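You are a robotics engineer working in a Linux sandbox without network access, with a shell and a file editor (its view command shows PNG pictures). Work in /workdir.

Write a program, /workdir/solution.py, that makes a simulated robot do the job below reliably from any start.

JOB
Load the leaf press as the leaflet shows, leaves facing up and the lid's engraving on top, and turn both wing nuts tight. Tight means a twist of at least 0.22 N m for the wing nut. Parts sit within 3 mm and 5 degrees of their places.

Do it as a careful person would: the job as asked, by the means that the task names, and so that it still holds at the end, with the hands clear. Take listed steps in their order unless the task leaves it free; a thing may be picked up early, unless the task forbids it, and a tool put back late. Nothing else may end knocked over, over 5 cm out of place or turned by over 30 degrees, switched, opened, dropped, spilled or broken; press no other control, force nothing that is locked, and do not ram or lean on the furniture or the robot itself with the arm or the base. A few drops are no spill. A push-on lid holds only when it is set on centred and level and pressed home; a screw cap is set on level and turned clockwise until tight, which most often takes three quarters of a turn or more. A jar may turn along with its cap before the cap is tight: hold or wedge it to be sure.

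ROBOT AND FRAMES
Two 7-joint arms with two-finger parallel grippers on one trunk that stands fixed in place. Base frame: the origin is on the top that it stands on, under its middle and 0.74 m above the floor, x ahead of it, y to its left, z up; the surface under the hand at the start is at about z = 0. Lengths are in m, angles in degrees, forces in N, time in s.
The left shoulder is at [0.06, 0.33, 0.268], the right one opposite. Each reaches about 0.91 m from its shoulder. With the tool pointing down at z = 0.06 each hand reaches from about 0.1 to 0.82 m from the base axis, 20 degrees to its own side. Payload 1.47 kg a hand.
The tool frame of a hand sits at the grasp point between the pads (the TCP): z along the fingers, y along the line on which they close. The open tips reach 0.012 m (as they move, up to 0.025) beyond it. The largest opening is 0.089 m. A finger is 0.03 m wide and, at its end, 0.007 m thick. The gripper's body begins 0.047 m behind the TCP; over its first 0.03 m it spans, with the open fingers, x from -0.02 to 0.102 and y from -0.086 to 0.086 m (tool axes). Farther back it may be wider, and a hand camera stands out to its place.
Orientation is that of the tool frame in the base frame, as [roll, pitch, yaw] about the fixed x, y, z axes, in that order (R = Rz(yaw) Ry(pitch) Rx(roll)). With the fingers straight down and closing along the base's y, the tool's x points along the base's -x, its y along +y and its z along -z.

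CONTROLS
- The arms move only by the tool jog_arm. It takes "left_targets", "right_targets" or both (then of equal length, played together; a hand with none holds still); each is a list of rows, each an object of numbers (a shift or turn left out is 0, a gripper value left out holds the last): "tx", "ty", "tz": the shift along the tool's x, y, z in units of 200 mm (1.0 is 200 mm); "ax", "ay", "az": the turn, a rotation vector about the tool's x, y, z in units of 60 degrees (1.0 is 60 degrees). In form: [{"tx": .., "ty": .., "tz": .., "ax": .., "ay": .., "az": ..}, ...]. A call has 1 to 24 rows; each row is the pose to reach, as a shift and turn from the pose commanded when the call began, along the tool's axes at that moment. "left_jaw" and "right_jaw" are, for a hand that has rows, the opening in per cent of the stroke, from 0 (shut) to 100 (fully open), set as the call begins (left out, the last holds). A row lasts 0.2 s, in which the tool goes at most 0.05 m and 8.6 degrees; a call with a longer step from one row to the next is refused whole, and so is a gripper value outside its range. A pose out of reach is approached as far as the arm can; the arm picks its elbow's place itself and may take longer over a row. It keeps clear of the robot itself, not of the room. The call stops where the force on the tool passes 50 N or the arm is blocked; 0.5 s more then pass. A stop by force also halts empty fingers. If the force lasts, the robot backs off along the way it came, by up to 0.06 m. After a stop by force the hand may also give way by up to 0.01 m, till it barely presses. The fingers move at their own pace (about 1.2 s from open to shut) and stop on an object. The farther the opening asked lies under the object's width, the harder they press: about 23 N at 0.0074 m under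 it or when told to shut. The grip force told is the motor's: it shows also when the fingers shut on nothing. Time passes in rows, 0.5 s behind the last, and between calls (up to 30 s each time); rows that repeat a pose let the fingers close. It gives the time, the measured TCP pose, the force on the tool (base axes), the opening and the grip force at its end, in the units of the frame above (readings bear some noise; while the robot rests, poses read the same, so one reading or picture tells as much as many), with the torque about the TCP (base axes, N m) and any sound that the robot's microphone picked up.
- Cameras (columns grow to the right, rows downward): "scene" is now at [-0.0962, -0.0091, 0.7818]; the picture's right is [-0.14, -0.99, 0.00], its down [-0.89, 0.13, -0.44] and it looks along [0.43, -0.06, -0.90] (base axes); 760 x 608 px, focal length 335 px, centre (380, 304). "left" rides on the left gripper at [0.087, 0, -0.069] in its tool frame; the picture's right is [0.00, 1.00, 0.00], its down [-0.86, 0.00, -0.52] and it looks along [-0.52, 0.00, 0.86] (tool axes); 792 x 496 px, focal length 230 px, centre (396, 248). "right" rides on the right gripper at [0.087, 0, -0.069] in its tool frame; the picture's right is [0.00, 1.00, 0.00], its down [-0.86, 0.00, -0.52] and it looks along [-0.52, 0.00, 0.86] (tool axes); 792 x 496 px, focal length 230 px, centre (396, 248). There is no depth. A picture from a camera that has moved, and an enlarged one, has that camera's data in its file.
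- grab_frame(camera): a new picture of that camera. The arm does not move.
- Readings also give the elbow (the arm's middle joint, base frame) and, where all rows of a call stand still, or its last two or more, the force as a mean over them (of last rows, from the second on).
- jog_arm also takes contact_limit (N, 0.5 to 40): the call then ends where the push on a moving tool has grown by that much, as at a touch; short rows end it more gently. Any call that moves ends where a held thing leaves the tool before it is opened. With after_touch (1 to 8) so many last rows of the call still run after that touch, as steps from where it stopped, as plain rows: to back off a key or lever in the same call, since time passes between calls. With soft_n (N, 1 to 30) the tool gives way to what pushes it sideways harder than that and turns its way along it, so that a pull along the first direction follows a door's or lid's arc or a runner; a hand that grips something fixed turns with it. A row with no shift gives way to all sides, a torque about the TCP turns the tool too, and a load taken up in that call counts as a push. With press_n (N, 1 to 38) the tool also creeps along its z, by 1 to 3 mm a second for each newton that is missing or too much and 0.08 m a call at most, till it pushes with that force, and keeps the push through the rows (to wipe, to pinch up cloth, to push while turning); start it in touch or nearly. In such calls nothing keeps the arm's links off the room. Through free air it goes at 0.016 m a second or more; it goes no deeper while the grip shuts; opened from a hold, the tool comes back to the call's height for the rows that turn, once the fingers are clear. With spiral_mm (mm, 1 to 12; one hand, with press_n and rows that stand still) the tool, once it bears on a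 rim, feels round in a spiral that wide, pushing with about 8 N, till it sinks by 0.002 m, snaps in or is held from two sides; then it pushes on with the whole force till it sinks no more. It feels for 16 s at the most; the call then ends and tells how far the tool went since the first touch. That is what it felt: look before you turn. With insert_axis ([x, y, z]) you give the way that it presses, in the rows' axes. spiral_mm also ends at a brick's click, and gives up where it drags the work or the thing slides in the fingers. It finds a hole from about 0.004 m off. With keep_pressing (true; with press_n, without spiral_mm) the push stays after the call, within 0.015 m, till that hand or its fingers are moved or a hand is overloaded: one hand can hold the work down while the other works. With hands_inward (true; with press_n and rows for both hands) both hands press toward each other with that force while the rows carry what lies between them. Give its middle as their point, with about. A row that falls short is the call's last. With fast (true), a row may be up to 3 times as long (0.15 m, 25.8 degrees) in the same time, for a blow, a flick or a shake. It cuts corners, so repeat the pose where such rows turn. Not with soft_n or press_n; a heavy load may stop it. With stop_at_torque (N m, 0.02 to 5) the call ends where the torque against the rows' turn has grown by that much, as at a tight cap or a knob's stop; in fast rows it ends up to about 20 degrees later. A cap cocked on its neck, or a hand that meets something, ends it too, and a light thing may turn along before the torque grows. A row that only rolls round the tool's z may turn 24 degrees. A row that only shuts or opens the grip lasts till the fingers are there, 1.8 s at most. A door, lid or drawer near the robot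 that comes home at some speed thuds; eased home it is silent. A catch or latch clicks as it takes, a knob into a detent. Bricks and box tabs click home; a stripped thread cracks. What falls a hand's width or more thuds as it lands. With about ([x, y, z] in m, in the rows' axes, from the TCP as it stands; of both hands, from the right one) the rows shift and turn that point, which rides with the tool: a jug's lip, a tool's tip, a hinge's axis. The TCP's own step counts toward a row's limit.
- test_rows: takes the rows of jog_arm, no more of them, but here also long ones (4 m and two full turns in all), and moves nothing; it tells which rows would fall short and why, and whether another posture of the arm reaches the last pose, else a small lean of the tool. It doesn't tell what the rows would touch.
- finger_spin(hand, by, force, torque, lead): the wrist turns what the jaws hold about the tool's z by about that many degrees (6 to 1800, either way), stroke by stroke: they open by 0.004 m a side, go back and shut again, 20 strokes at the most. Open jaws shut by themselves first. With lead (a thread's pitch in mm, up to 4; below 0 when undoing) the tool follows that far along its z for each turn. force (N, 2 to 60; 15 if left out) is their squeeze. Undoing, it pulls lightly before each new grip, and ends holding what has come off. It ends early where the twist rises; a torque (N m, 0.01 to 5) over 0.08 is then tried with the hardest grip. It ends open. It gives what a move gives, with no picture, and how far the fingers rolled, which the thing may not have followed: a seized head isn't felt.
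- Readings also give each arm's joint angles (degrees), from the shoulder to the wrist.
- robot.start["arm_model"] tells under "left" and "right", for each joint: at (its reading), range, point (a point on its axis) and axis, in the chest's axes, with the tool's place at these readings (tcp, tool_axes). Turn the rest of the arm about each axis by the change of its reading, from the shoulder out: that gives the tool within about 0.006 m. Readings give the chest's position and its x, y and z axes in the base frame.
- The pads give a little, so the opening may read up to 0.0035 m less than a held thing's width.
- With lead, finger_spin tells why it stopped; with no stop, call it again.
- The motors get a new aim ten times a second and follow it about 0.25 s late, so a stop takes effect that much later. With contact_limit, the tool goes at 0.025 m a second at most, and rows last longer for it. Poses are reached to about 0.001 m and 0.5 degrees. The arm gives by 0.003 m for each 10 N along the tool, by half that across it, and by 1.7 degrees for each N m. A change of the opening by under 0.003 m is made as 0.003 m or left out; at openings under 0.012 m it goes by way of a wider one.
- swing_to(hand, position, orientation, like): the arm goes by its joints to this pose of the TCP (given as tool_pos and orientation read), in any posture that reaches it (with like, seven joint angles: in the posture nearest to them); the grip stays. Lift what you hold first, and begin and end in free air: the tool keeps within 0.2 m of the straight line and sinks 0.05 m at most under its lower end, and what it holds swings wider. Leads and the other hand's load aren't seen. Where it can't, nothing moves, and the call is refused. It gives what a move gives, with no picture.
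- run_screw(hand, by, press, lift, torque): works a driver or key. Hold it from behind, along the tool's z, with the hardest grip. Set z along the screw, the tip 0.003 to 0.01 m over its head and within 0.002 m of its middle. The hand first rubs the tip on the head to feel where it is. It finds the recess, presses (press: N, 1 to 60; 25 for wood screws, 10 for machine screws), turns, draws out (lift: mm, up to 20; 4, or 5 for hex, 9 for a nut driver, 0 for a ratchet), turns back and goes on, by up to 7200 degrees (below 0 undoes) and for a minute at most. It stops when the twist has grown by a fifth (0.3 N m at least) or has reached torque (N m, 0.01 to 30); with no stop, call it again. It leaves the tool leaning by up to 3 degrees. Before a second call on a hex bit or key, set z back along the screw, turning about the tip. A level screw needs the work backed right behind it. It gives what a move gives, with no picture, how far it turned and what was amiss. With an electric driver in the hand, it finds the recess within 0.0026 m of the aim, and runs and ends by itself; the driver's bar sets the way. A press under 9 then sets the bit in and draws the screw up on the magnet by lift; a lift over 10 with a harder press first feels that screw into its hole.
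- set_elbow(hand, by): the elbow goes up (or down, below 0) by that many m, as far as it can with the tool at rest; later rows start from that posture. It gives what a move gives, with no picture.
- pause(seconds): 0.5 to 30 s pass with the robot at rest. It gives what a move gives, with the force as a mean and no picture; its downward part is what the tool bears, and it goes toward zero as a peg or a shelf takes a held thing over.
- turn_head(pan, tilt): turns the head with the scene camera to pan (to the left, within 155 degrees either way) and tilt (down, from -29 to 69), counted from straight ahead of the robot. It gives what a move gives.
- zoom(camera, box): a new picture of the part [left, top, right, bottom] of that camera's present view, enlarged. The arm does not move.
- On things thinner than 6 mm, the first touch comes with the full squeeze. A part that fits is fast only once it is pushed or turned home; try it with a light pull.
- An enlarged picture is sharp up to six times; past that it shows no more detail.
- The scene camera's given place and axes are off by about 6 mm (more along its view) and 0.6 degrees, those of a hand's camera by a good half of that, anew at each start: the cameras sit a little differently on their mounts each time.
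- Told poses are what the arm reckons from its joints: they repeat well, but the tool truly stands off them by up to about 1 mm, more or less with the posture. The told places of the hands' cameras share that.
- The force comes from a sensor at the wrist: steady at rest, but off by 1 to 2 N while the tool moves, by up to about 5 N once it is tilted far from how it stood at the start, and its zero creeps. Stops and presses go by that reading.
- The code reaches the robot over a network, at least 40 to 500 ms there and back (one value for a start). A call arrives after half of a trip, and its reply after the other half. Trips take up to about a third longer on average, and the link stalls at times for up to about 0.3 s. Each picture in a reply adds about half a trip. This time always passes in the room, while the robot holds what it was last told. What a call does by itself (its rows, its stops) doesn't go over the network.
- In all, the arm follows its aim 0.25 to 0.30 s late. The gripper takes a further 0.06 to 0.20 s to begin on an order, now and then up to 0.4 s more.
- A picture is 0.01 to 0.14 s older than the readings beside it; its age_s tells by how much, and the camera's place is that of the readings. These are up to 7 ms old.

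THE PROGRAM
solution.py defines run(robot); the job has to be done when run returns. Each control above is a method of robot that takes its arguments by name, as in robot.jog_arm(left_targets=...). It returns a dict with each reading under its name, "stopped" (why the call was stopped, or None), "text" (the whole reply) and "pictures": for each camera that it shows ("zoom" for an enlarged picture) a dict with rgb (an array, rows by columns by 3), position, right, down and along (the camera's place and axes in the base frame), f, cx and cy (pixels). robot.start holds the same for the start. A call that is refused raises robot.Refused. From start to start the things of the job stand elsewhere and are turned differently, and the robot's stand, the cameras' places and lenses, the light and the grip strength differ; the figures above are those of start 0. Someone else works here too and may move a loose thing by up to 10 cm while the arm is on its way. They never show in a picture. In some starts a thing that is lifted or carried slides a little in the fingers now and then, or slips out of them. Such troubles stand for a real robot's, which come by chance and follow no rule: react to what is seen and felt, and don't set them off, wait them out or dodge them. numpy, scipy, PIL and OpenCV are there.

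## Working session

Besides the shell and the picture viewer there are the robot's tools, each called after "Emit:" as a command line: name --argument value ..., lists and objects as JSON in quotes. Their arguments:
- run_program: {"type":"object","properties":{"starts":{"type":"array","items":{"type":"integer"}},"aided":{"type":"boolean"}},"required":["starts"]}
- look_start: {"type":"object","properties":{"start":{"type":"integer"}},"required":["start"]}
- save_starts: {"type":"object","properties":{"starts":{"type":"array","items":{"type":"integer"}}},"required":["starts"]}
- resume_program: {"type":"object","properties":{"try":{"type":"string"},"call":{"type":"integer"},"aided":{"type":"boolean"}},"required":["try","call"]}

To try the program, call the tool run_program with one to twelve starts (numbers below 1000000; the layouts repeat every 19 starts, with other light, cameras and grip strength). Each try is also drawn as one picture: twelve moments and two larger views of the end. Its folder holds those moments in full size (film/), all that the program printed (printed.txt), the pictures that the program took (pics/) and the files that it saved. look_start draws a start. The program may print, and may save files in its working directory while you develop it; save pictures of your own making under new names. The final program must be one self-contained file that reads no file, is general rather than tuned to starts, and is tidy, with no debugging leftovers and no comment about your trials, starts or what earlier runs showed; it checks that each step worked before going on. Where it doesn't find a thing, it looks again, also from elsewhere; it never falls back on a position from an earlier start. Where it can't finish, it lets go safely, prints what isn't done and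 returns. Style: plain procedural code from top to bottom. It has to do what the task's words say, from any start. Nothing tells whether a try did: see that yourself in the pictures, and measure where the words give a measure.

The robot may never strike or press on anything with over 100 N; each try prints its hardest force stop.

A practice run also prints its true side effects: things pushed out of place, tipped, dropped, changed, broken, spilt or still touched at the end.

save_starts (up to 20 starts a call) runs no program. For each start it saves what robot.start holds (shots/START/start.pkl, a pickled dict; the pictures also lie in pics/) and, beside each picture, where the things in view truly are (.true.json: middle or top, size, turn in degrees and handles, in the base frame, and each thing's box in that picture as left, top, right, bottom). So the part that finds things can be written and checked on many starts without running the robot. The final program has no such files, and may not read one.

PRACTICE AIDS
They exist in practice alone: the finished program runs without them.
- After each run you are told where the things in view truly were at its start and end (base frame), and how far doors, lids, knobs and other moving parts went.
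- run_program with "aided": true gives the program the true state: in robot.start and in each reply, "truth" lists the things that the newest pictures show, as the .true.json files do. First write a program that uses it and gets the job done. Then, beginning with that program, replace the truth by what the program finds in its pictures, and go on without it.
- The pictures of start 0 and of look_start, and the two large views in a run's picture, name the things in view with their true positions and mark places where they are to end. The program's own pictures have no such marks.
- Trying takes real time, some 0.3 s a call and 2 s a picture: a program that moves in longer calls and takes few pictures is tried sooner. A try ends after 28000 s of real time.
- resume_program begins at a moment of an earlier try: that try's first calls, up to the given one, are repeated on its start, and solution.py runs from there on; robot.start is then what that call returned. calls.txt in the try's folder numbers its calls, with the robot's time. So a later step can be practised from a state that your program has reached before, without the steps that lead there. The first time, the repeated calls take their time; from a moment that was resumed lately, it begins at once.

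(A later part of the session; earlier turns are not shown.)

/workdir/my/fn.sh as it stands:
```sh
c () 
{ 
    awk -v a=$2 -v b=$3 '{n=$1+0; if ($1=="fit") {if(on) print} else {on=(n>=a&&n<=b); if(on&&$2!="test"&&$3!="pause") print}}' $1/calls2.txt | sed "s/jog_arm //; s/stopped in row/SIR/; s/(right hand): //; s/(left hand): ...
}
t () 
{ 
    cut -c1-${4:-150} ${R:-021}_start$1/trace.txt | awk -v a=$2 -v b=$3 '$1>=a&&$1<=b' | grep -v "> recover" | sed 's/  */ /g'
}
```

Emit:
run_program --starts '[22,23,25,26,29,31,32,33,37,21,35,36]' --aided true

```text
start 22: the program ran to its end; ended at 1353 s after 816 calls; force stops 0; side effects: none; picture: runs/027_start22/film.png
truly, at the start (base frame, m): press base middle [0.392, -0.175, 0.041], turned 168.0 degrees; felt pad middle [0.399, -0.013, 0.024], turned -88.0 degrees; red leaf blotter middle [0.314, -0.44, 0.024], turned -88.0 degrees; yellow leaf blotter middle [0.203, -0.02, 0.024], turned -88.0 degrees; green leaf blotter middle [0.412, -0.437, 0.024], turned -88.0 degrees; felt pad middle [0.216, -0.443, 0.024], turned -88.0 degrees; press lid middle [0.301, -0.016, 0.027], turned -88.0 degrees; steel washer middle [0.212, -0.205, 0.02], turned -88.0 degrees; steel washer middle [0.213, -0.257, 0.02], turned -88.0 degrees; wing nut middle [0.244, -0.162, 0.016], turned -142.0 degrees; wing nut middle [0.134, -0.031, 0.007], turned -32.0 degrees; leaf press leaflet middle [0.604, -0.19, 0.133], turned -91.0 degrees; letter n block middle [0.4, 0.168, 0.021], turned -84.0 degrees; letter y block middle [0.325, 0.168, 0.021], turned -84.0 degrees; letter o block middle [0.4, 0.23, 0.021], turned -95.0 degrees; green leaf block middle [0.325, 0.23, 0.021], turned -84.0 degrees
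truly, at the end (base frame, m): press base middle [0.334, -0.229, 0.041], turned 87.0 degrees; felt pad middle [0.334, -0.229, 0.048], turned -93.0 degrees; red leaf blotter middle [0.334, -0.228, 0.032], turned 87.0 degrees; yellow leaf blotter middle [0.334, -0.229, 0.037], turned -93.0 degrees; green leaf blotter middle [0.334, -0.229, 0.042], turned 87.0 degrees; felt pad middle [0.334, -0.228, 0.027], turned 87.0 degrees; press lid middle [0.335, -0.229, 0.057], turned -93.0 degrees; steel washer middle [0.33, -0.298, 0.065], turned -94.0 degrees; steel washer middle [0.338, -0.16, 0.065], turned -38.0 degrees; wing nut middle [0.331, -0.299, 0.076], turned -23.0 degrees; wing nut middle [0.338, -0.159, 0.076], turned -18.0 degrees; letter a block middle [0.325, 0.49, 0.021], turned -90.0 degrees; iron chase middle [0.335, 0.36, 0.023], turned -90.0 degrees; thumb nut middle [0.25, 0.49, 0.017], turned 90.0 degrees; locking bar middle [0.207, 0.36, 0.023], turned 0.0 degrees; laundry tub middle [0.282, -0.97, 0.043], turned -90.0 degrees
Trying again: the right arm was stopped: stopped in row 3 (right hand): the held thing left the tool; the commanded pose is now the measured one.
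The leaf press is loaded and both wing nuts are tight.

start 23: the program ran to its end; ended at 1403 s after 749 calls; force stops 0; side effects: none; picture: runs/027_start23/film.png
truly, at the start (base frame, m): press base middle [0.409, -0.11, 0.041], turned -173.0 degrees; felt pad middle [0.444, 0.123, 0.024], turned -90.0 degrees; red leaf blotter middle [0.345, -0.301, 0.024], turned -90.0 degrees; yellow leaf blotter middle [0.248, 0.123, 0.024], turned -90.0 degrees; green leaf blotter middle [0.443, -0.301, 0.024], turned -90.0 degrees; felt pad middle [0.247, -0.301, 0.024], turned -90.0 degrees; press lid middle [0.346, 0.123, 0.027], turned -90.0 degrees; steel washer middle [0.25, -0.063, 0.02], turned -90.0 degrees; steel washer middle [0.25, -0.115, 0.02], turned -90.0 degrees; wing nut middle [0.383, -0.002, 0.016], turned -31.0 degrees; wing nut middle [0.134, -0.095, 0.007], turned -85.0 degrees; leaf press leaflet middle [0.614, -0.075, 0.133], turned -90.0 degrees; teal project board middle [0.345, -0.089, 0.011], turned -90.0 degrees; letter n block middle [0.4, 0.268, 0.021], turned -84.0 degrees; letter y block middle [0.325, 0.268, 0.021], turned -84.0 degrees; letter o block middle [0.4, 0.33, 0.021], turned -95.0 degrees
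truly, at the end (base frame, m): press base middle [0.367, -0.089, 0.041], turned -101.0 degrees; felt pad middle [0.367, -0.089, 0.048], turned -101.0 degrees; red leaf blotter middle [0.367, -0.088, 0.032], turned -101.0 degrees; yellow leaf blotter middle [0.367, -0.089, 0.037], turned -101.0 degrees; green leaf blotter middle [0.367, -0.089, 0.042], turned -101.0 degrees; felt pad middle [0.367, -0.088, 0.027], turned -101.0 degrees; press lid middle [0.367, -0.089, 0.057], turned -101.0 degrees; steel washer middle [0.381, -0.021, 0.065], turned -94.0 degrees; wing nut middle [0.354, -0.157, 0.076], turned -20.0 degrees; wing nut middle [0.381, -0.02, 0.076], turned -7.0 degrees; laundry tub middle [0.282, -0.87, 0.043], turned -90.0 degrees; iron chase middle [0.335, 0.46, 0.023], turned -90.0 degrees; green leaf block middle [0.325, 0.33, 0.021], turned -84.0 degrees; locking bar middle [0.207, 0.46, 0.023], turned 0.0 degrees; thumb nut middle [0.25, 0.33, 0.017], turned 90.0 degrees; blue project board middle [0.325, 0.46, 0.005], turned -90.0 degrees
The leaf press is loaded and both wing nuts are tight.

start 25: the program ran to its end; ended at 1463 s after 983 calls; force stops 0; side effects: none; picture: runs/027_start25/film.png
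truly, at the start (base frame, m): press base middle [0.374, -0.071, 0.041], turned 28.0 degrees; felt pad middle [0.423, 0.137, 0.024], turned -90.0 degrees; red leaf blotter middle [0.325, -0.287, 0.024], turned -90.0 degrees; yellow leaf blotter middle [0.227, 0.137, 0.024], turned -90.0 degrees; green leaf blotter middle [0.423, -0.287, 0.024], turned -90.0 degrees; felt pad middle [0.227, -0.287, 0.024], turned -90.0 degrees; press lid middle [0.325, 0.137, 0.027], turned -90.0 degrees; steel washer middle [0.23, -0.049, 0.02], turned -90.0 degrees; steel washer middle [0.23, -0.101, 0.02], turned -90.0 degrees; wing nut middle [0.139, 0.055, 0.007], turned 40.0 degrees; wing nut middle [0.153, -0.031, 0.007], turned 9.0 degrees; leaf press leaflet middle [0.606, -0.123, 0.133], turned -91.0 degrees; teal project board middle [0.325, -0.075, 0.011], turned -90.0 degrees; letter n block middle [0.4, 0.268, 0.021], turned -84.0 degrees; letter y block middle [0.325, 0.268, 0.021], turned -84.0 degrees; letter h block middle [0.25, 0.268, 0.021], turned -95.0 degrees
truly, at the end (base frame, m): press base middle [0.386, -0.084, 0.041], turned 56.0 degrees; felt pad middle [0.385, -0.084, 0.048], turned -124.0 degrees; red leaf blotter middle [0.386, -0.084, 0.032], turned -125.0 degrees; yellow leaf blotter middle [0.386, -0.084, 0.037], turned -125.0 degrees; green leaf blotter middle [0.385, -0.084, 0.042], turned -124.0 degrees; felt pad middle [0.386, -0.085, 0.027], turned -124.0 degrees; press lid middle [0.385, -0.084, 0.057], turned -124.0 degrees; steel washer middle [0.346, -0.142, 0.065], turned -96.0 degrees; steel washer middle [0.425, -0.027, 0.065], turned -122.0 degrees; wing nut middle [0.346, -0.142, 0.076], turned -21.0 degrees; wing nut middle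 [0.425, -0.027, 0.076], turned -2.0 degrees; laundry tub middle [0.282, -0.87, 0.043], turned -90.0 degrees; iron chase middle [0.335, 0.46, 0.023], turned -90.0 degrees; green leaf block middle [0.325, 0.33, 0.021], turned -84.0 degrees; locking bar middle [0.207, 0.46, 0.023], turned 0.0 degrees; thumb nut middle [0.25, 0.33, 0.017], turned 90.0 degrees
Trying again: the fingers missed the nut.
Trying again: the nut isn't where it was.
Trying again: there is no room to lay a wing nut down.
The leaf press is loaded and both wing nuts are tight.

start 26: the program ran to its end; ended at 2220 s after 1159 calls; force stops 0; side effects: none; picture: runs/027_start26/film.png
truly, at the start (base frame, m): press base middle [0.408, -0.125, 0.041], turned 164.0 degrees; felt pad middle [0.423, 0.137, 0.024], turned -90.0 degrees; red leaf blotter middle [0.325, -0.287, 0.024], turned -90.0 degrees; yellow leaf blotter middle [0.227, 0.137, 0.024], turned -90.0 degrees; green leaf blotter middle [0.423, -0.287, 0.024], turned -90.0 degrees; felt pad middle [0.227, -0.287, 0.024], turned -90.0 degrees; press lid middle [0.325, 0.137, 0.027], turned -90.0 degrees; steel washer middle [0.23, -0.049, 0.02], turned -90.0 degrees; steel washer middle [0.23, -0.101, 0.02], turned -90.0 degrees; wing nut middle [0.135, -0.036, 0.007], turned -167.0 degrees; wing nut middle [0.16, 0.125, 0.007], turned -78.0 degrees; leaf press leaflet middle [0.617, -0.113, 0.133], turned -89.0 degrees; teal project board middle [0.325, -0.075, 0.011], turned -90.0 degrees; letter n block middle [0.4, 0.268, 0.021], turned -84.0 degrees; letter y block middle [0.325, 0.268, 0.021], turned -84.0 degrees
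truly, at the end (base frame, m): press base middle [0.345, -0.091, 0.041], turned 79.0 degrees; felt pad middle [0.344, -0.09, 0.048], turned -101.0 degrees; red leaf blotter middle [0.345, -0.09, 0.032], turned -100.0 degrees; yellow leaf blotter middle [0.345, -0.091, 0.037], turned -100.0 degrees; green leaf blotter middle [0.345, -0.09, 0.042], turned -100.0 degrees; felt pad middle [0.345, -0.09, 0.027], turned -100.0 degrees; press lid middle [0.344, -0.091, 0.057], turned -100.0 degrees; steel washer middle [0.358, -0.023, 0.065], turned -93.0 degrees; wing nut middle [0.332, -0.16, 0.076], turned -22.0 degrees; wing nut middle [0.358, -0.022, 0.076], turned -7.0 degrees; laundry tub middle [0.282, -0.87, 0.043], turned -90.0 degrees; iron chase middle [0.335, 0.46, 0.023], turned -90.0 degrees; green leaf block middle [0.325, 0.33, 0.021], turned -84.0 degrees; locking bar middle [0.207, 0.46, 0.023], turned 0.0 degrees; thumb nut middle [0.25, 0.33, 0.017], turned 90.0 degrees; blue project board middle [0.325, 0.46, 0.005], turned -90.0 degrees
Trying again: the felt has moved.
Trying again: the lid doesn't go over the bolts.
Trying again: the left arm was stopped: stopped in row 13 (left hand): the held thing left the tool; the commanded pose is now the measured one.
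The leaf press is loaded and both wing nuts are tight.

start 29: the program ran to its end; ended at 1712 s after 1128 calls; force stops 0; side effects: none; picture: runs/027_start29/film.png
truly, at the start (base frame, m): press base middle [0.391, -0.126, 0.041], turned 156.0 degrees; felt pad middle [0.438, 0.125, 0.024], turned -92.0 degrees; red leaf blotter middle [0.323, -0.295, 0.024], turned -92.0 degrees; yellow leaf blotter middle [0.243, 0.133, 0.024], turned -92.0 degrees; green leaf blotter middle [0.421, -0.299, 0.024], turned -92.0 degrees; felt pad middle [0.225, -0.291, 0.024], turned -92.0 degrees; press lid middle [0.34, 0.129, 0.027], turned -92.0 degrees; steel washer middle [0.238, -0.053, 0.02], turned -92.0 degrees; steel washer middle [0.236, -0.105, 0.02], turned -92.0 degrees; wing nut middle [0.412, -0.004, 0.016], turned -61.0 degrees; wing nut middle [0.297, 0.002, 0.016], turned 46.0 degrees; teal project board middle [0.332, -0.083, 0.011], turned -92.0 degrees; leaf press leaflet middle [0.618, -0.12, 0.133], turned -90.0 degrees; letter n block middle [0.4, 0.268, 0.021], turned -84.0 degrees; letter y block middle [0.325, 0.268, 0.021], turned -84.0 degrees; letter h block middle [0.25, 0.268, 0.021], turned -95.0 degrees
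truly, at the end (base frame, m): press base middle [0.365, -0.09, 0.041], turned 61.0 degrees; felt pad middle [0.365, -0.089, 0.048], turned -119.0 degrees; red leaf blotter middle [0.365, -0.09, 0.032], turned -119.0 degrees; yellow leaf blotter middle [0.365, -0.09, 0.037], turned -119.0 degrees; green leaf blotter middle [0.366, -0.089, 0.042], turned -119.0 degrees; felt pad middle [0.366, -0.089, 0.027], turned -119.0 degrees; press lid middle [0.365, -0.089, 0.057], turned -119.0 degrees; steel washer middle [0.399, -0.029, 0.065], turned -115.0 degrees; wing nut middle [0.332, -0.151, 0.076], turned -23.0 degrees; laundry tub middle [0.282, -0.87, 0.043], turned -90.0 degrees; iron chase middle [0.335, 0.46, 0.023], turned -90.0 degrees; green leaf block middle [0.325, 0.33, 0.021], turned -84.0 degrees; locking bar middle [0.207, 0.46, 0.023], turned 0.0 degrees; thumb nut middle [0.25, 0.33, 0.017], turned 90.0 degrees; blue project board middle [0.325, 0.46, 0.005], turned -90.0 degrees; letter o block middle [0.4, 0.33, 0.021], turned -95.0 degrees
Trying again: the felt doesn't go over the bolts.
Trying again: the felt has moved.
The leaf press is loaded and both wing nuts are tight.

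start 31: the program ran to its end; ended at 1029 s after 645 calls; force stops 0; side effects: none; picture: runs/027_start31/film.png
truly, at the start (base frame, m): press base middle [0.404, -0.135, 0.041], turned -22.0 degrees; felt pad middle [0.433, 0.115, 0.024], turned -90.0 degrees; red leaf blotter middle [0.333, -0.309, 0.024], turned -90.0 degrees; yellow leaf blotter middle [0.237, 0.116, 0.024], turned -90.0 degrees; green leaf blotter middle [0.431, -0.309, 0.024], turned -90.0 degrees; felt pad middle [0.235, -0.308, 0.024], turned -90.0 degrees; press lid middle [0.335, 0.115, 0.027], turned -90.0 degrees; steel washer middle [0.239, -0.07, 0.02], turned -90.0 degrees; steel washer middle [0.239, -0.122, 0.02], turned -90.0 degrees; wing nut middle [0.148, -0.063, 0.007], turned 174.0 degrees; wing nut middle [0.139, -0.16, 0.007], turned -35.0 degrees; leaf press leaflet middle [0.614, -0.12, 0.133], turned -90.0 degrees; teal project board middle [0.334, -0.097, 0.011], turned -90.0 degrees; letter n block middle [0.4, 0.268, 0.021], turned -84.0 degrees; letter y block middle [0.325, 0.268, 0.021], turned -84.0 degrees; letter o block middle [0.4, 0.33, 0.021], turned -95.0 degrees
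truly, at the end (base frame, m): press base middle [0.367, -0.098, 0.041], turned -96.0 degrees; felt pad middle [0.368, -0.098, 0.048], turned -96.0 degrees; red leaf blotter middle [0.368, -0.098, 0.032], turned -96.0 degrees; yellow leaf blotter middle [0.368, -0.098, 0.037], turned -96.0 degrees; green leaf blotter middle [0.368, -0.097, 0.042], turned -96.0 degrees; felt pad middle [0.368, -0.097, 0.027], turned -96.0 degrees; press lid middle [0.368, -0.097, 0.057], turned -96.0 degrees; wing nut middle [0.138, -0.163, 0.006], turned -36.0 degrees; teal project board middle [0.334, -0.097, 0.011], turned -90.0 degrees; laundry tub middle [0.282, -0.87, 0.043], turned -90.0 degrees
Trying again: the left arm fell short.
Stopped: the left arm fell short. Not done: screw on the left wing nut.
Couldn't get a hand clear: the left arm fell short.

start 32: the program ran to its end; ended at 1455 s after 895 calls; force stops 0; side effects: none; picture: runs/027_start32/film.png
truly, at the start (base frame, m): press base middle [0.401, -0.124, 0.041], turned 45.0 degrees; felt pad middle [0.431, 0.098, 0.024], turned -90.0 degrees; red leaf blotter middle [0.335, -0.327, 0.024], turned -90.0 degrees; yellow leaf blotter middle [0.235, 0.097, 0.024], turned -90.0 degrees; green leaf blotter middle [0.433, -0.326, 0.024], turned -90.0 degrees; felt pad middle [0.237, -0.327, 0.024], turned -90.0 degrees; press lid middle [0.333, 0.097, 0.027], turned -90.0 degrees; steel washer middle [0.238, -0.089, 0.02], turned -90.0 degrees; steel washer middle [0.239, -0.141, 0.02], turned -90.0 degrees; wing nut middle [0.154, -0.022, 0.007], turned 114.0 degrees; wing nut middle [0.152, -0.272, 0.007], turned -108.0 degrees; leaf press leaflet middle [0.613, -0.044, 0.133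], turned -88.0 degrees; teal project board middle [0.334, -0.115, 0.011], turned -90.0 degrees; letter n block middle [0.4, 0.268, 0.021], turned -84.0 degrees; letter y block middle [0.325, 0.268, 0.021], turned -84.0 degrees
truly, at the end (base frame, m): press base middle [0.364, -0.116, 0.041], turned 78.0 degrees; felt pad middle [0.364, -0.116, 0.048], turned -102.0 degrees; red leaf blotter middle [0.364, -0.116, 0.032], turned -102.0 degrees; yellow leaf blotter middle [0.364, -0.115, 0.037], turned -102.0 degrees; green leaf blotter middle [0.364, -0.115, 0.042], turned -102.0 degrees; felt pad middle [0.364, -0.117, 0.027], turned -102.0 degrees; press lid middle [0.364, -0.116, 0.057], turned -102.0 degrees; steel washer middle [0.379, -0.048, 0.065], turned -93.0 degrees; wing nut middle [0.349, -0.185, 0.076], turned -23.0 degrees; wing nut middle [0.378, -0.048, 0.076], turned -6.0 degrees; laundry tub middle [0.282, -0.87, 0.043], turned -90.0 degrees; iron chase middle [0.335, 0.46, 0.023], turned -90.0 degrees; green leaf block middle [0.325, 0.33, 0.021], turned -84.0 degrees; locking bar middle [0.207, 0.46, 0.023], turned 0.0 degrees; thumb nut middle [0.25, 0.33, 0.017], turned 90.0 degrees; blue project board middle [0.325, 0.46, 0.005], turned -90.0 degrees
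Trying again: the left arm was stopped: stopped in row 5 (left hand): the held thing left the tool; the commanded pose is now the measured one.
The leaf press is loaded and both wing nuts are tight.

start 33: the program ran to its end; ended at 303 s after 189 calls; force stops 0; side effects: none; picture: runs/027_start33/film.png
truly, at the start (base frame, m): press base middle [0.339, -0.107, 0.041], turned -90.0 degrees; felt pad middle [0.425, 0.105, 0.024], turned -90.0 degrees; red leaf blotter middle [0.33, -0.319, 0.024], turned -90.0 degrees; yellow leaf blotter middle [0.229, 0.104, 0.024], turned -90.0 degrees; green leaf blotter middle [0.428, -0.319, 0.024], turned -90.0 degrees; felt pad middle [0.232, -0.32, 0.024], turned -90.0 degrees; press lid middle [0.327, 0.105, 0.027], turned -90.0 degrees; steel washer middle [0.233, -0.082, 0.02], turned -90.0 degrees; steel washer middle [0.234, -0.134, 0.02], turned -90.0 degrees; wing nut middle [0.465, -0.165, 0.016], turned 49.0 degrees; wing nut middle [0.17, -0.306, 0.008], turned -69.0 degrees; leaf press leaflet middle [0.614, -0.075, 0.133], turned -90.0 degrees; teal project board middle [0.329, -0.107, 0.011], turned -90.0 degrees; letter n block middle [0.4, 0.268, 0.021], turned -84.0 degrees
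truly, at the end (base frame, m): press base middle [0.339, -0.107, 0.041], turned -90.0 degrees; felt pad middle [0.425, 0.105, 0.024], turned -90.0 degrees; red leaf blotter middle [0.33, -0.319, 0.024], turned -90.0 degrees; yellow leaf blotter middle [0.229, 0.104, 0.024], turned -90.0 degrees; green leaf blotter middle [0.428, -0.319, 0.024], turned -90.0 degrees; felt pad middle [0.26, -0.257, 0.021], turned -90.0 degrees; press lid middle [0.327, 0.105, 0.027], turned -90.0 degrees; steel washer middle [0.233, -0.082, 0.02], turned -90.0 degrees; steel washer middle [0.234, -0.134, 0.02], turned -90.0 degrees; wing nut middle [0.464, -0.166, 0.016], turned 49.0 degrees; wing nut middle [0.17, -0.306, 0.008], turned -69.0 degrees; laundry tub middle [0.282, -0.87, 0.043], turned -90.0 degrees; iron chase middle [0.335, 0.46, 0.023], turned -90.0 degrees; green leaf block middle [0.325, 0.33, 0.021], turned -84.0 degrees; locking bar middle [0.207, 0.46, 0.023], turned 0.0 degrees; thumb nut middle [0.25, 0.33, 0.017], turned 90.0 degrees
Trying again: the left arm was stopped: stopped in row 5 (left hand): the held thing left the tool; the commanded pose is now the measured one.
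Trying again: neither hand can get at the felt.
Trying again: neither hand can get at the felt.
Trying again: neither hand can get at the felt.
Trying again: neither hand can get at the felt.
Trying again: neither hand can get at the felt.
Trying again: neither hand can get at the felt.
Stopped: neither hand can get at the felt. Not done: lay layer 1 (felt); lay layer 2 (red); lay layer 3 (yellow); lay layer 4 (green); lay layer 5 (felt); lay layer 6 (lid); lay the right washer; lay the left washer; screw on the right wing nut; screw on the left wing nut.

start 37: the program ran to its end; ended at 1478 s after 904 calls; force stops 0; side effects: none; picture: runs/027_start37/film.png
truly, at the start (base frame, m): press base middle [0.35, -0.153, 0.041], turned 152.0 degrees; felt pad middle [0.383, 0.034, 0.024], turned -91.0 degrees; red leaf blotter middle [0.277, -0.388, 0.024], turned -91.0 degrees; yellow leaf blotter middle [0.187, 0.037, 0.024], turned -91.0 degrees; green leaf blotter middle [0.375, -0.39, 0.024], turned -91.0 degrees; felt pad middle [0.179, -0.386, 0.024], turned -91.0 degrees; press lid middle [0.285, 0.036, 0.027], turned -91.0 degrees; steel washer middle [0.187, -0.149, 0.02], turned -91.0 degrees; steel washer middle [0.186, -0.201, 0.02], turned -91.0 degrees; wing nut middle [0.309, -0.26, 0.016], turned -66.0 degrees; wing nut middle [0.109, -0.231, 0.007], turned -140.0 degrees; leaf press leaflet middle [0.561, -0.141, 0.133], turned -89.0 degrees; teal project board middle [0.281, -0.176, 0.011], turned -91.0 degrees; letter n block middle [0.35, 0.218, 0.021], turned -84.0 degrees; letter y block middle [0.275, 0.218, 0.021], turned -84.0 degrees; letter h block middle [0.2, 0.218, 0.021], turned -95.0 degrees
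truly, at the end (base frame, m): press base middle [0.305, -0.179, 0.041], turned 80.0 degrees; felt pad middle [0.305, -0.179, 0.048], turned -101.0 degrees; red leaf blotter middle [0.305, -0.179, 0.032], turned 79.0 degrees; yellow leaf blotter middle [0.305, -0.179, 0.037], turned -101.0 degrees; green leaf blotter middle [0.305, -0.178, 0.042], turned 79.0 degrees; felt pad middle [0.305, -0.179, 0.027], turned -100.0 degrees; press lid middle [0.305, -0.179, 0.057], turned -101.0 degrees; steel washer middle [0.318, -0.11, 0.065], turned -69.0 degrees; wing nut middle [0.292, -0.247, 0.076], turned -29.0 degrees; wing nut middle [0.318, -0.11, 0.076], turned -17.0 degrees; laundry tub middle [0.232, -0.92, 0.043], turned -90.0 degrees; iron chase middle [0.285, 0.41, 0.023], turned -90.0 degrees; blue project board middle [0.275, 0.41, 0.005], turned -90.0 degrees; letter a block middle [0.275, 0.54, 0.021], turned -90.0 degrees; letter k block middle [0.35, 0.54, 0.021], turned -95.0 degrees; green leaf block middle [0.275, 0.28, 0.021], turned -84.0 degrees
Trying again: swing_to was refused: it found no way there; nothing moved.
Trying again: swing_to was refused: it found no way there; nothing moved.
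The leaf press is loaded and both wing nuts are tight.

start 21: the program ran to its end; ended at 1751 s after 997 calls; force stops 0; side effects: none; picture: runs/027_start21/film.png
truly, at the start (base frame, m): press base middle [0.117, -0.138, 0.032], turned 80.0 degrees; felt pad middle [0.423, 0.137, 0.024], turned -90.0 degrees; red leaf blotter middle [0.325, -0.287, 0.024], turned -90.0 degrees; yellow leaf blotter middle [0.227, 0.137, 0.024], turned -90.0 degrees; green leaf blotter middle [0.423, -0.287, 0.024], turned -90.0 degrees; felt pad middle [0.227, -0.287, 0.024], turned -90.0 degrees; press lid middle [0.325, 0.137, 0.027], turned -90.0 degrees; steel washer middle [0.23, -0.049, 0.02], turned -90.0 degrees; steel washer middle [0.23, -0.101, 0.02], turned -90.0 degrees; wing nut middle [0.466, 0.015, 0.016], turned -177.0 degrees; wing nut middle [0.483, -0.061, 0.008], turned 15.0 degrees; leaf press leaflet middle [0.614, -0.075, 0.133], turned -90.0 degrees; teal project board middle [0.325, -0.075, 0.011], turned -90.0 degrees; letter n block middle [0.4, 0.268, 0.021], turned -84.0 degrees; letter y block middle [0.325, 0.268, 0.021], turned -84.0 degrees; letter o block middle [0.4, 0.33, 0.021], turned -95.0 degrees
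truly, at the end (base frame, m): press base middle [0.35, -0.075, 0.041], turned 85.0 degrees; felt pad middle [0.349, -0.075, 0.048], turned -95.0 degrees; red leaf blotter middle [0.35, -0.075, 0.032], turned -95.0 degrees; yellow leaf blotter middle [0.35, -0.075, 0.037], turned -95.0 degrees; green leaf blotter middle [0.349, -0.075, 0.042], turned -95.0 degrees; felt pad middle [0.35, -0.074, 0.027], turned -95.0 degrees; press lid middle [0.349, -0.075, 0.057], turned -95.0 degrees; steel washer middle [0.356, -0.006, 0.065], turned -89.0 degrees; wing nut middle [0.356, -0.005, 0.076], turned -5.0 degrees; wing nut middle [0.343, -0.145, 0.076], turned -17.0 degrees; laundry tub middle [0.282, -0.87, 0.043], turned -90.0 degrees; iron chase middle [0.335, 0.46, 0.023], turned -90.0 degrees; green leaf block middle [0.325, 0.33, 0.021], turned -84.0 degrees; locking bar middle [0.207, 0.46, 0.023], turned 0.0 degrees; thumb nut middle [0.25, 0.33, 0.017], turned 90.0 degrees; blue project board middle [0.325, 0.46, 0.005], turned -90.0 degrees
Trying again: the left arm was stopped: stopped in row 2 (left hand): the held thing left the tool; the commanded pose is now the measured one.
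Trying again: the felt doesn't sit in the fingers as it should.
Trying again: the fingers missed the nut.
Trying again: the right arm was stopped: stopped in row 6 (right hand): the held thing left the tool; the commanded pose is now the measured one.
The leaf press is loaded and both wing nuts are tight.

start 35: the program ran to its end; ended at 1479 s after 889 calls; force stops 0; side effects: none; picture: runs/027_start35/film.png
truly, at the start (base frame, m): press base middle [0.121, -0.133, 0.032], turned 85.0 degrees; felt pad middle [0.423, 0.137, 0.024], turned -90.0 degrees; red leaf blotter middle [0.325, -0.287, 0.024], turned -90.0 degrees; yellow leaf blotter middle [0.227, 0.137, 0.024], turned -90.0 degrees; green leaf blotter middle [0.423, -0.287, 0.024], turned -90.0 degrees; felt pad middle [0.227, -0.287, 0.024], turned -90.0 degrees; press lid middle [0.325, 0.137, 0.027], turned -90.0 degrees; steel washer middle [0.23, -0.049, 0.02], turned -90.0 degrees; steel washer middle [0.23, -0.101, 0.02], turned -90.0 degrees; wing nut middle [0.491, -0.195, 0.006], turned 70.0 degrees; wing nut middle [0.392, -0.108, 0.016], turned 24.0 degrees; leaf press leaflet middle [0.614, -0.075, 0.133], turned -90.0 degrees; teal project board middle [0.325, -0.075, 0.011], turned -90.0 degrees; letter n block middle [0.4, 0.268, 0.021], turned -84.0 degrees; letter y block middle [0.325, 0.268, 0.021], turned -84.0 degrees
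truly, at the end (base frame, m): press base middle [0.328, -0.074, 0.041], turned 78.0 degrees; felt pad middle [0.329, -0.074, 0.048], turned -103.0 degrees; red leaf blotter middle [0.329, -0.074, 0.032], turned -103.0 degrees; yellow leaf blotter middle [0.328, -0.075, 0.037], turned -103.0 degrees; green leaf blotter middle [0.328, -0.075, 0.042], turned -103.0 degrees; felt pad middle [0.329, -0.074, 0.027], turned -103.0 degrees; press lid middle [0.329, -0.074, 0.057], turned -103.0 degrees; steel washer middle [0.343, -0.007, 0.065], turned -89.0 degrees; wing nut middle [0.343, -0.006, 0.076], turned -8.0 degrees; wing nut middle [0.313, -0.143, 0.076], turned -25.0 degrees; laundry tub middle [0.282, -0.87, 0.043], turned -90.0 degrees; iron chase middle [0.335, 0.46, 0.023], turned -90.0 degrees; green leaf block middle [0.325, 0.33, 0.021], turned -84.0 degrees; locking bar middle [0.207, 0.46, 0.023], turned 0.0 degrees; thumb nut middle [0.25, 0.33, 0.017], turned 90.0 degrees; blue project board middle [0.325, 0.46, 0.005], turned -90.0 degrees
Trying again: the left arm was stopped: stopped in row 5 (left hand): the held thing left the tool; the commanded pose is now the measured one.
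The leaf press is loaded and both wing nuts are tight.

start 36: the program ran to its end; ended at 459 s after 247 calls; force stops 0; side effects: none; picture: runs/027_start36/film.png
truly, at the start (base frame, m): press base middle [0.4, -0.261, 0.041], turned -45.0 degrees; felt pad middle [0.443, -0.07, 0.024], turned -89.0 degrees; red leaf blotter middle [0.349, -0.495, 0.024], turned -89.0 degrees; yellow leaf blotter middle [0.247, -0.072, 0.024], turned -89.0 degrees; green leaf blotter middle [0.447, -0.494, 0.024], turned -89.0 degrees; felt pad middle [0.251, -0.496, 0.024], turned -89.0 degrees; press lid middle [0.345, -0.071, 0.027], turned -89.0 degrees; steel washer middle [0.252, -0.258, 0.02], turned -89.0 degrees; steel washer middle [0.252, -0.31, 0.02], turned -89.0 degrees; wing nut middle [0.144, -0.451, 0.007], turned 143.0 degrees; wing nut middle [0.143, -0.515, 0.007], turned -31.0 degrees; letter n block middle [0.4, 0.068, 0.021], turned -84.0 degrees; letter y block middle [0.325, 0.068, 0.021], turned -84.0 degrees; letter o block middle [0.4, 0.13, 0.021], turned -95.0 degrees; green leaf block middle [0.325, 0.13, 0.021], turned -84.0 degrees; letter h block middle [0.25, 0.068, 0.021], turned -95.0 degrees
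truly, at the end (base frame, m): press base middle [0.368, -0.281, 0.041], turned -90.0 degrees; felt pad middle [0.443, -0.07, 0.024], turned -89.0 degrees; red leaf blotter middle [0.331, -0.322, 0.026], turned 90.0 degrees; yellow leaf blotter middle [0.247, -0.072, 0.024], turned -89.0 degrees; green leaf blotter middle [0.447, -0.494, 0.024], turned -89.0 degrees; felt pad middle [0.367, -0.281, 0.027], turned 90.0 degrees; press lid middle [0.345, -0.071, 0.027], turned -89.0 degrees; steel washer middle [0.252, -0.258, 0.02], turned -89.0 degrees; steel washer middle [0.252, -0.31, 0.02], turned -89.0 degrees; wing nut middle [0.144, -0.451, 0.007], turned 143.0 degrees; wing nut middle [0.143, -0.515, 0.007], turned -31.0 degrees; letter a block middle [0.325, 0.39, 0.021], turned -90.0 degrees; thumb nut middle [0.25, 0.39, 0.017], turned 90.0 degrees; letter k block middle [0.4, 0.39, 0.021], turned -95.0 degrees; iron chase middle [0.335, 0.26, 0.023], turned -90.0 degrees; locking bar middle [0.207, 0.26, 0.023], turned 0.0 degrees
Trying again: the right arm was stopped: stopped in row 24 (right hand): the held thing left the tool; the commanded pose is now the measured one.
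Trying again: neither hand can get at the red.
Trying again: neither hand can get at the red.
Trying again: the red isn't where it was.
Trying again: neither hand can get at the red.
Trying again: neither hand can get at the red.
Trying again: neither hand can get at the red.
Stopped: neither hand can get at the red. Not done: lay layer 2 (red); lay layer 3 (yellow); lay layer 4 (green); lay layer 5 (felt); lay layer 6 (lid); lay the right washer; lay the left washer; screw on the right wing nut; screw on the left wing nut.
```

```bash
cd /workdir/runs; . ../my/fn.sh; R=027; t 31 600 700; c 027_start31 620 650 | cut -c1-200
```

```text
 607 978.9 STOP stopped in row 9 (left hand): the torque grew by the amount asked; the commanded pose is now the measured one
 607 978.9 > tighten left
 612 984.5 = tighten True
 614 987.3 = run_down {0: np.float64(2206.302094377556)}
 614 987.3 > load_nut 1
 619 991.1 = find_bolt [-0.96 -0.24] s 0.34
 619 991.1 = examine l base [367.8 -97.8 24. ] yaw 83.6 lean 0.0 | err [0.8 0.2] yaw -0.4 tilt 0 z [0.009, 0.073]
 619 991.1 > fetch_nut left
 632 1004.2 = fit_nut score 166 nut [ 140.2 -160.8 6.6] yaw -36.1 lean 90.0 | err [ 1.2 -0.8] yaw -1.1 tilt 90 z [0.0, 0.014]
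 632 1004.2 = examine l nut [ 140.2 -160.8 6.6] yaw -36.1 lean 90.0 | err [ 1.2 -0.8] yaw -1.1 tilt 90 z [0.0, 0.014]
 632 1004.2 > tip_over left nut
 639 1023.2 !! tip_over the left arm fell short
 642 1026.3 !! recover the left arm fell short
 645 1029.0 !! recover the left arm fell short
 645 1029.0 END real 1595 cpu 31
621 994.8 left n9 {} [96.6,-83.4,188.2] [180.0,0.4,-60.1] F[-0.1,-0.1,-0.6] T0.01 o0.046 g0.1 J[43,-10,41,132,8,56,18]  
625 998.7 left n6 {} [158.1,-147.2,188.0] [-180.0,-0.3,-60.2] F[-0.1,0.0,-0.8] T0.01 o0.046 g0.1 J[40,7,40,117,-5,57,22]  
630 1002.7 left n6 {} [189.6,-53.2,188.3] [-180.0,0.2,-59.8] F[0.0,-0.2,-0.8] T0.01 o0.046 g0.0 J[36,-12,34,134,8,56,5]  
634 1012.3 left n23 {'left_jaw': 22} [129.9,-173.9,130.1] [179.6,0.0,53.8] F[0.0,-0.1,-0.7] T0.01 o0.02 g0.1 J[135,24,-58,116,25,53,118]  
635 1016.5 left n3 {cl: 6} [131.1,-174.2,43.2] [-179.8,0.1,53.8] F[-0.2,-0.1,-0.6] T0.01 o0.02 g0.0 J[126,33,-47,118,36,44,111]  
636 1017.6 left n2 {cl: 3} [130.2,-174.3,37.8] [-179.9,0.2,53.9] F[0.3,0.0,-0.8] T0.01 o0.02 g0.0 J[127,35,-47,117,37,44,110]  
637 1021.0 left n13 {cl: 3} [125.3,-180.9,29.3] [-179.9,0.2,53.8] F[0.1,-0.5,0.1] T0.01 o0.02 g0.1 J[126,36,-46,116,38,44,110]  
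638 1022.3 left n5 {} [125.7,-180.6,118.1] [-179.9,0.2,53.8] F[-0.1,-0.5,-0.6] T0.01 o0.02 g0.2 J[132,26,-54,115,27,53,118]  
639 1023.2 left n3 {} [125.3,-180.8,117.7] [-179.9,0.2,53.8] F[-0.2,-0.4,-0.6] T0.01 o0.02 g0.1 J[132,26,-54,114,27,53,118]  
640 1024.5 left n1 {'left_jaw': 33} [125.3,-180.8,117.7] [-179.9,0.2,53.8] F[-0.1,-0.4,-0.7] T0.01 o0.03 g0.0 J[132,26,-54,114,27,53,118]  
641 1025.4 left n3 {} [125.3,-180.8,117.7] [-179.9,0.2,53.8] F[-0.2,-0.3,-0.6] T0.01 o0.03 g0.0 J[132,26,-54,114,27,53,118]  
642 1026.3 left n3 {} [125.3,-180.8,117.7] [-179.9,0.2,53.8] F[-0.2,-0.3,-0.6] T0.01 o0.03 g0.0 J[132,26,-54,114,27,53,118]  
643 1027.2 left n1 {'left_jaw': 33} [125.3,-180.8,117.7] [-179.9,0.2,53.8] F[-0.4,-0.1,-0.8] T0.01 o0.03 g0.0 J[132,26,-54,114,27,53,118]  
644 1028.1 left n3 {} [125.3,-180.8,117.7] [-179.9,0.2,53.8] F[0.1,-0.2,-0.6] T0.01 o0.03 g0.0 J[132,26,-54,114,27,53,118]  
645 1029.0 left n3 {} [125.3,-180.8,117.7] [-179.9,0.2,53.8] F[-0.2,-0.4,-0.7] T0.01 o0.03 g0.0 J[132,26,-54,114,27,53,118]  
```

```bash
cd /workdir/runs; . ../my/fn.sh; R=027; t 33 90 150 | grep -v find_bolt; t 36 170 230 | grep -v find_bolt
```

```text
 108 155.7 = fit_nut score 61 nut [ 171.9 -305.7 7.7] yaw 112.0 lean 149.7 | err [1.9 0.3] yaw 1.0 tilt 138 z [-0.003, 0.02]
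 108 155.7 = examine ? nut [ 171.9 -305.7 7.7] yaw 112.0 lean 149.7 | err [1.9 0.3] yaw 1.0 tilt 138 z [-0.003, 0.02]
 113 162.8 = fit_plate merit 0.87
 113 162.8 = examine ? felt [ 231.7 -320.9 27. ] yaw 90.2 lean 0.0 | err [-0.3 -0.9] yaw 0.2 tilt 0 z [0.021, 0.027]
 124 168.7 = examine l base [ 338.7 -107.2 24. ] yaw 90.3 lean 0.0 | err [-0.3 -0.2] yaw 0.3 tilt 0 z [0.009, 0.073]
 130 181.3 = pick l felt [ 0.5 -0. 20.5] yaw -270 lean 24 o 0.0504 g 3.0
 132 184.6 STOP stopped in row 5 (left hand): the held thing left the tool; the commanded pose is now the measured one
 132 184.6 !! load_layer the left arm was stopped: stopped in row 5 (left hand): the held thing left the tool; the commanded pose is now the measur
 136 195.8 > load_layer 1
 145 204.0 = sightings felt [425, 105, 27]:0.98 [263, -256, 27]:0.96 [425, 86, 60]:0.91 [273, -246, 60]:0.83
 150 215.3 = examine ? felt [ 261.9 -256. 23.7] yaw 89.9 lean 17.4 | err [1.9 1. ] yaw -0.1 tilt 19 z [0.009, 0.032]
 150 215.3 = first_in_reach right none of 0
 150 215.3 = first_in_reach left none of 0
 150 215.3 !! load_layer neither hand can get at the felt
 179 315.2 = sightings red [320, -322, 26]:0.37
 179 315.2 > move_plate red
 183 325.0 = fit_plate merit 0.49
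 187 333.1 = examine ? red [ 329.6 -322. 29.3] yaw 90.1 lean 34.2 | err [-1.4 -0. ] yaw 0.1 tilt 35 z [0.009, 0.044]
 187 333.1 = first_in_reach right none of 0
 187 333.1 = first_in_reach left none of 0
 187 333.1 !! move_plate neither hand can get at the red
 189 341.0 > load_layer 2
 189 341.0 > move_plate red
 194 348.8 = fit_plate merit 1.08
 194 348.8 = examine ? red [ 323.4 -326. 34.3] yaw 89.9 lean 3.7 | err [-7.6 -4. ] yaw -0.1 tilt 35 z [0.009, 0.044]
 194 348.8 = first_in_reach right none of 0
 194 348.8 = first_in_reach left none of 0
 194 348.8 !! move_plate neither hand can get at the red
 196 356.4 > load_layer 2
 196 356.4 > move_plate red
 201 364.4 !! examine the red isn't where it was
 203 371.6 > load_layer 2
 212 379.4 = sightings red [320, -322, 26]:0.37
 212 379.4 > move_plate red
 216 388.9 = fit_plate merit 0.38
 220 397.2 = examine ? red [ 329.4 -322. 29.2] yaw 90.1 lean 34.2 | err [-1.6 0. ] yaw 0.1 tilt 35 z [0.009, 0.044]
 220 397.2 = first_in_reach right none of 0
 220 397.2 = first_in_reach left none of 0
 220 397.2 !! move_plate neither hand can get at the red
 222 405.1 > load_layer 2
 222 405.1 > move_plate red
 227 413.0 = fit_plate merit 0.41
```

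View /workdir/runs/027_start33/film.png

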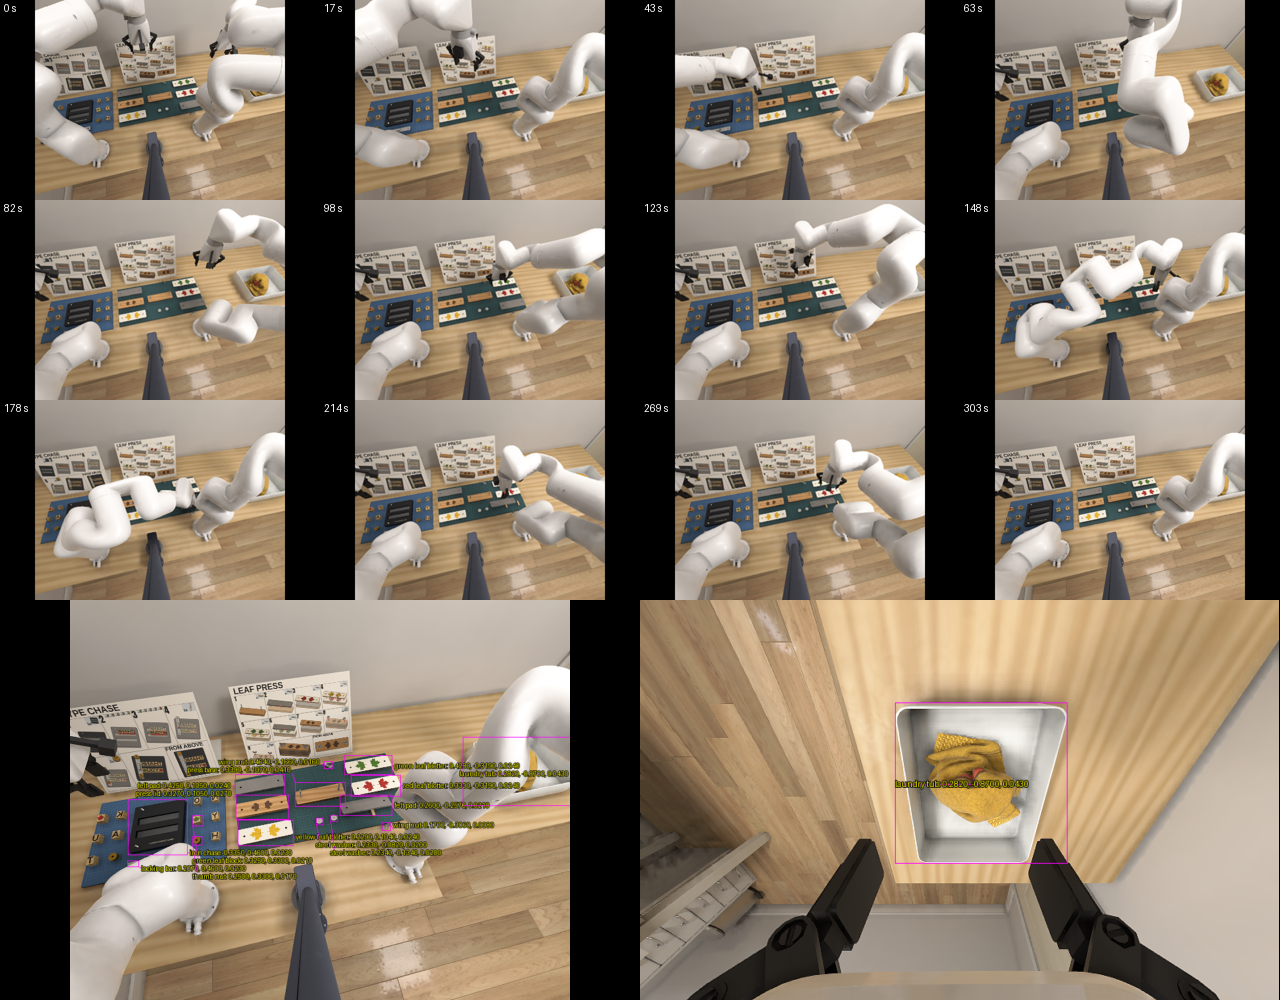

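```bash
cd /workdir/runs; for s in 22 25 26 29 32 37 21 35 36; do echo "== $s"; grep -B2 -A4 '!!' 027_start$s/trace.txt | grep -v "find_bolt\|> recover\|STOP\|^--" | sed 's/  */ /g; s/the commanded pose.*//; s/stopped in row/SIR/' | cut -c1-135 | head -32; done
```

```text
== 22
 266 433.9 = pick r felt [-0.6 -0. 16.6] yaw -88 lean 0 o 0.0504 g 2.4
 267 435.2 !! load_layer the right arm was stopped: SIR 3 (right hand): the held thing left the tool; 
 272 446.9 > load_layer 5
 281 454.6 = sightings felt [399, -14, 27]:0.98 [401, -33, 60]:0.86
 285 463.9 = examine ? felt [399.1 -13.8 27. ] yaw 91.8 lean 0.0 | err [0.1 0.2] yaw -0.2 tilt 0 z [0.021, 0.027]
== 25
 439 609.8 = tip_over False
 439 609.8 > move_nut nut
 450 637.3 !! pick the fingers missed the nut
 456 650.2 > load_nut 0
 462 655.2 > fetch_nut left
 475 668.9 = fit_nut score -3 nut [177.7 -31.5 10.3] yaw -124.3 lean 53.5 | err [ 38.7 -86.5] yaw 15.7 tilt 90 z [0.0, 0.014]
 475 668.9 !! examine the nut isn't where it was
 477 675.3 > load_nut 0
 739 1099.1 = pick l nut [-10.1 0. 21.8] yaw -30 lean 45 o 0.0357 g 27.3
 769 1099.1 = first_in_reach left none of 101
 769 1099.1 !! move_nut there is no room to lay a wing nut down
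 782 1125.9 > load_nut 1
 786 1131.1 = fit_plate merit 1.14
== 26
 148 279.2 = examine l base [346.3 -73.2 24. ] yaw 89.7 lean 0.0 | err [ 0.3 -0.2] yaw -0.3 tilt 0 z [0.009, 0.073]
 151 286.6 = in_place felt False
 151 286.6 !! pick the felt has moved
 154 295.9 > load_layer 1
 161 304.1 = fit_plate merit 0.87
 161 304.1 = examine ? felt [ 227.5 -288.6 27. ] yaw 90.0 lean 0.0 | err [ 0.5 -1.6] yaw -0.0 tilt 0 z [0.021, 0.027]
 582 1049.2 = measure_held_plate [ 0.02 0.2 16.36] [ 0.72 -1.16 0.13]
 590 1063.1 = measure_held_plate [ 0.1 0.16 16.39] [ 0.58 -1.14 0.09]
 591 1065.4 !! slip_over_bolts the lid doesn't go over the bolts
 603 1089.3 > load_layer 6
 608 1096.7 = examine ? lid [325.5 137.2 33. ] yaw 89.9 lean 0.0 | err [0.5 0.2] yaw -0.1 tilt 0 z [0.021, 0.033]
 613 1103.4 = fit_plate merit 1.18
 923 1728.8 = pick l nut [-10. 0. 20.8] yaw 12 lean 0 o 0.0356 g 25.5
 926 1734.8 !! stand_up the left arm was stopped: SIR 13 (left hand): the held thing left the tool; 
 929 1744.8 > load_nut 1
 934 1751.2 = examine l base [351.3 -92.5 24. ] yaw 85.0 lean 0.0 | err [ 0.3 -0.5] yaw -0.0 tilt 0 z [0.009, 0.073]
== 29
 301 431.2 = measure_held_plate [15.69 0.25 27.15] [ 0.68 -25.76 -0.37]
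 308 440.4 = measure_held_plate [17.5 0.29 27.98] [ 0.73 -26.18 -0.38]
 309 441.8 !! slip_over_bolts the felt doesn't go over the bolts
 321 465.2 > load_layer 1
 327 473.6 = examine ? felt [ 224.4 -294. 32.4] yaw 87.9 lean 0.4 | err [-0.6 -3. ] yaw -0.1 tilt 0 z [0.021, 0.027]
 336 478.9 = examine l base [341.2 -85.6 24. ] yaw 87.5 lean 0.0 | err [0.2 0.4] yaw 0.5 tilt 0 z [0.009, 0.073]
 339 483.7 = in_place felt False
 339 483.7 !! pick the felt has moved
 342 494.8 > load_layer 1
 347 501.9 = examine ? felt [ 224.7 -292.7 30.7] yaw 87.9 lean 0.2 | err [-0.3 -1.7] yaw -0.1 tilt 0 z [0.021, 0.027]
 357 514.6 = pick l felt [-0.1 0. 21.6] yaw 88 lean 34 o 0.0503 g 2.3
== 32
 314 496.4 = pick l felt [-0.6 -0. 17.7] yaw -270 lean 0 o 0.0504 g 2.5
 315 498.2 !! load_layer the left arm was stopped: SIR 5 (left hand): the held thing left the tool; 
 319 505.2 > load_layer 5
 328 513.6 = sightings felt [430, 98, 27]:0.98 [428, 79, 60]:0.86
 334 530.9 = examine ? felt [430.8 98.6 27. ] yaw 90.2 lean 0.0 | err [-0.2 -0.4] yaw 0.2 tilt 0 z [0.021, 0.027]
== 37
 703 1080.5 = low_carry 0.080
 715 1109.8 REFUSED swing_to it found no way there; nothing moved
 715 1109.8 !! examine swing_to was refused: it found no way there; nothing moved
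 715 1109.8 > load_nut 1
 721 1122.5 = examine l base [ 308.9 -183.7 24. ] yaw 83.9 lean 0.0 | err [-0.1 -3.7] yaw -0.1 tilt 0 z [0.009, 0.073]
 721 1122.5 > fetch_nut left
 724 1134.4 REFUSED swing_to it found no way there; nothing moved
 724 1134.4 !! examine swing_to was refused: it found no way there; nothing moved
 724 1134.4 > load_nut 1
 730 1147.1 = examine l base [ 308.9 -179.9 24. ] yaw 84.0 lean 0.0 | err [-0.1 0.1] yaw -0.0 tilt 0 z [0.009, 0.073]
== 21
 158 279.4 = pick l felt [ 0.5 0. 20.7] yaw 90 lean 24 o 0.0449 g 12.8
 159 280.4 !! load_layer the left arm was stopped: SIR 2 (left hand): the held thing left the tool; 
 164 291.1 > load_layer 1
 173 299.8 = sightings felt [424, 135, 27]:0.98 [227, -288, 27]:0.97 [242, -275, 60]:0.85 [422, 115, 60]:0.82
 191 326.9 = examine l base [346. -74.3 24. ] yaw 90.1 lean 0.0 | err [ 0. -0.3] yaw 0.1 tilt 0 z [0.009, 0.073]
 197 340.9 = pick l felt [ 1.5 0. 20.1] yaw 88 lean 24 o 0.0499 g 2.8
 201 347.0 !! measure_held_plate the felt doesn't sit in the fingers as it should
 213 371.9 > load_layer 1
 219 380.0 = examine ? felt [ 227.7 -289.6 27. ] yaw 88.0 lean 0.0 | err [ 0.7 -0.6] yaw -0.0 tilt 0 z [0.021, 0.027]
 525 844.6 = first_in_reach right none of 0
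 525 844.6 = first_in_reach left none of 0
 535 873.2 !! pick the fingers missed the nut
 541 885.9 > load_nut 0
 569 935.1 = low_carry 0.127
 571 938.9 !! move_nut the right arm was stopped: SIR 6 (right hand): the held thing left the tool; 
 574 946.9 > load_nut 0
== 35
 531 813.7 = pick l nut [-9.4 0. 21.1] yaw -242 lean 0 o 0.0357 g 28.1
 533 815.3 !! stand_up the left arm was stopped: SIR 5 (left hand): the held thing left the tool; 
 536 822.7 > load_nut 0
== 36
 163 289.0 = pick r red [ 0.3 0. 15.3] yaw -269 lean 0 o 0.0539 g 18.0
 165 296.2 !! load_layer the right arm was stopped: SIR 24 (right hand): the held thing left the tool; 
 169 306.1 > load_layer 2
 179 315.2 = sightings red [320, -322, 26]:0.37
 179 315.2 > move_plate red
 187 333.1 = first_in_reach right none of 0
 187 333.1 = first_in_reach left none of 0
 187 333.1 !! move_plate neither hand can get at the red
 189 341.0 > load_layer 2
 189 341.0 > move_plate red
 194 348.8 = fit_plate merit 1.08
 194 348.8 = first_in_reach right none of 0
 194 348.8 = first_in_reach left none of 0
 194 348.8 !! move_plate neither hand can get at the red
 196 356.4 > load_layer 2
 196 356.4 > move_plate red
 201 364.4 !! examine the red isn't where it was
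 203 371.6 > load_layer 2
 212 379.4 = sightings red [320, -322, 26]:0.37
 212 379.4 > move_plate red
 220 397.2 = first_in_reach right none of 0
 220 397.2 = first_in_reach left none of 0
 220 397.2 !! move_plate neither hand can get at the red
 222 405.1 > load_layer 2
 222 405.1 > move_plate red
 227 413.0 = fit_plate merit 0.41
 231 421.1 = first_in_reach right none of 0
 231 421.1 = first_in_reach left none of 0
 231 421.1 !! move_plate neither hand can get at the red
 233 428.3 > load_layer 2
 233 428.3 > move_plate red
 238 436.1 = fit_plate merit 1.18
```

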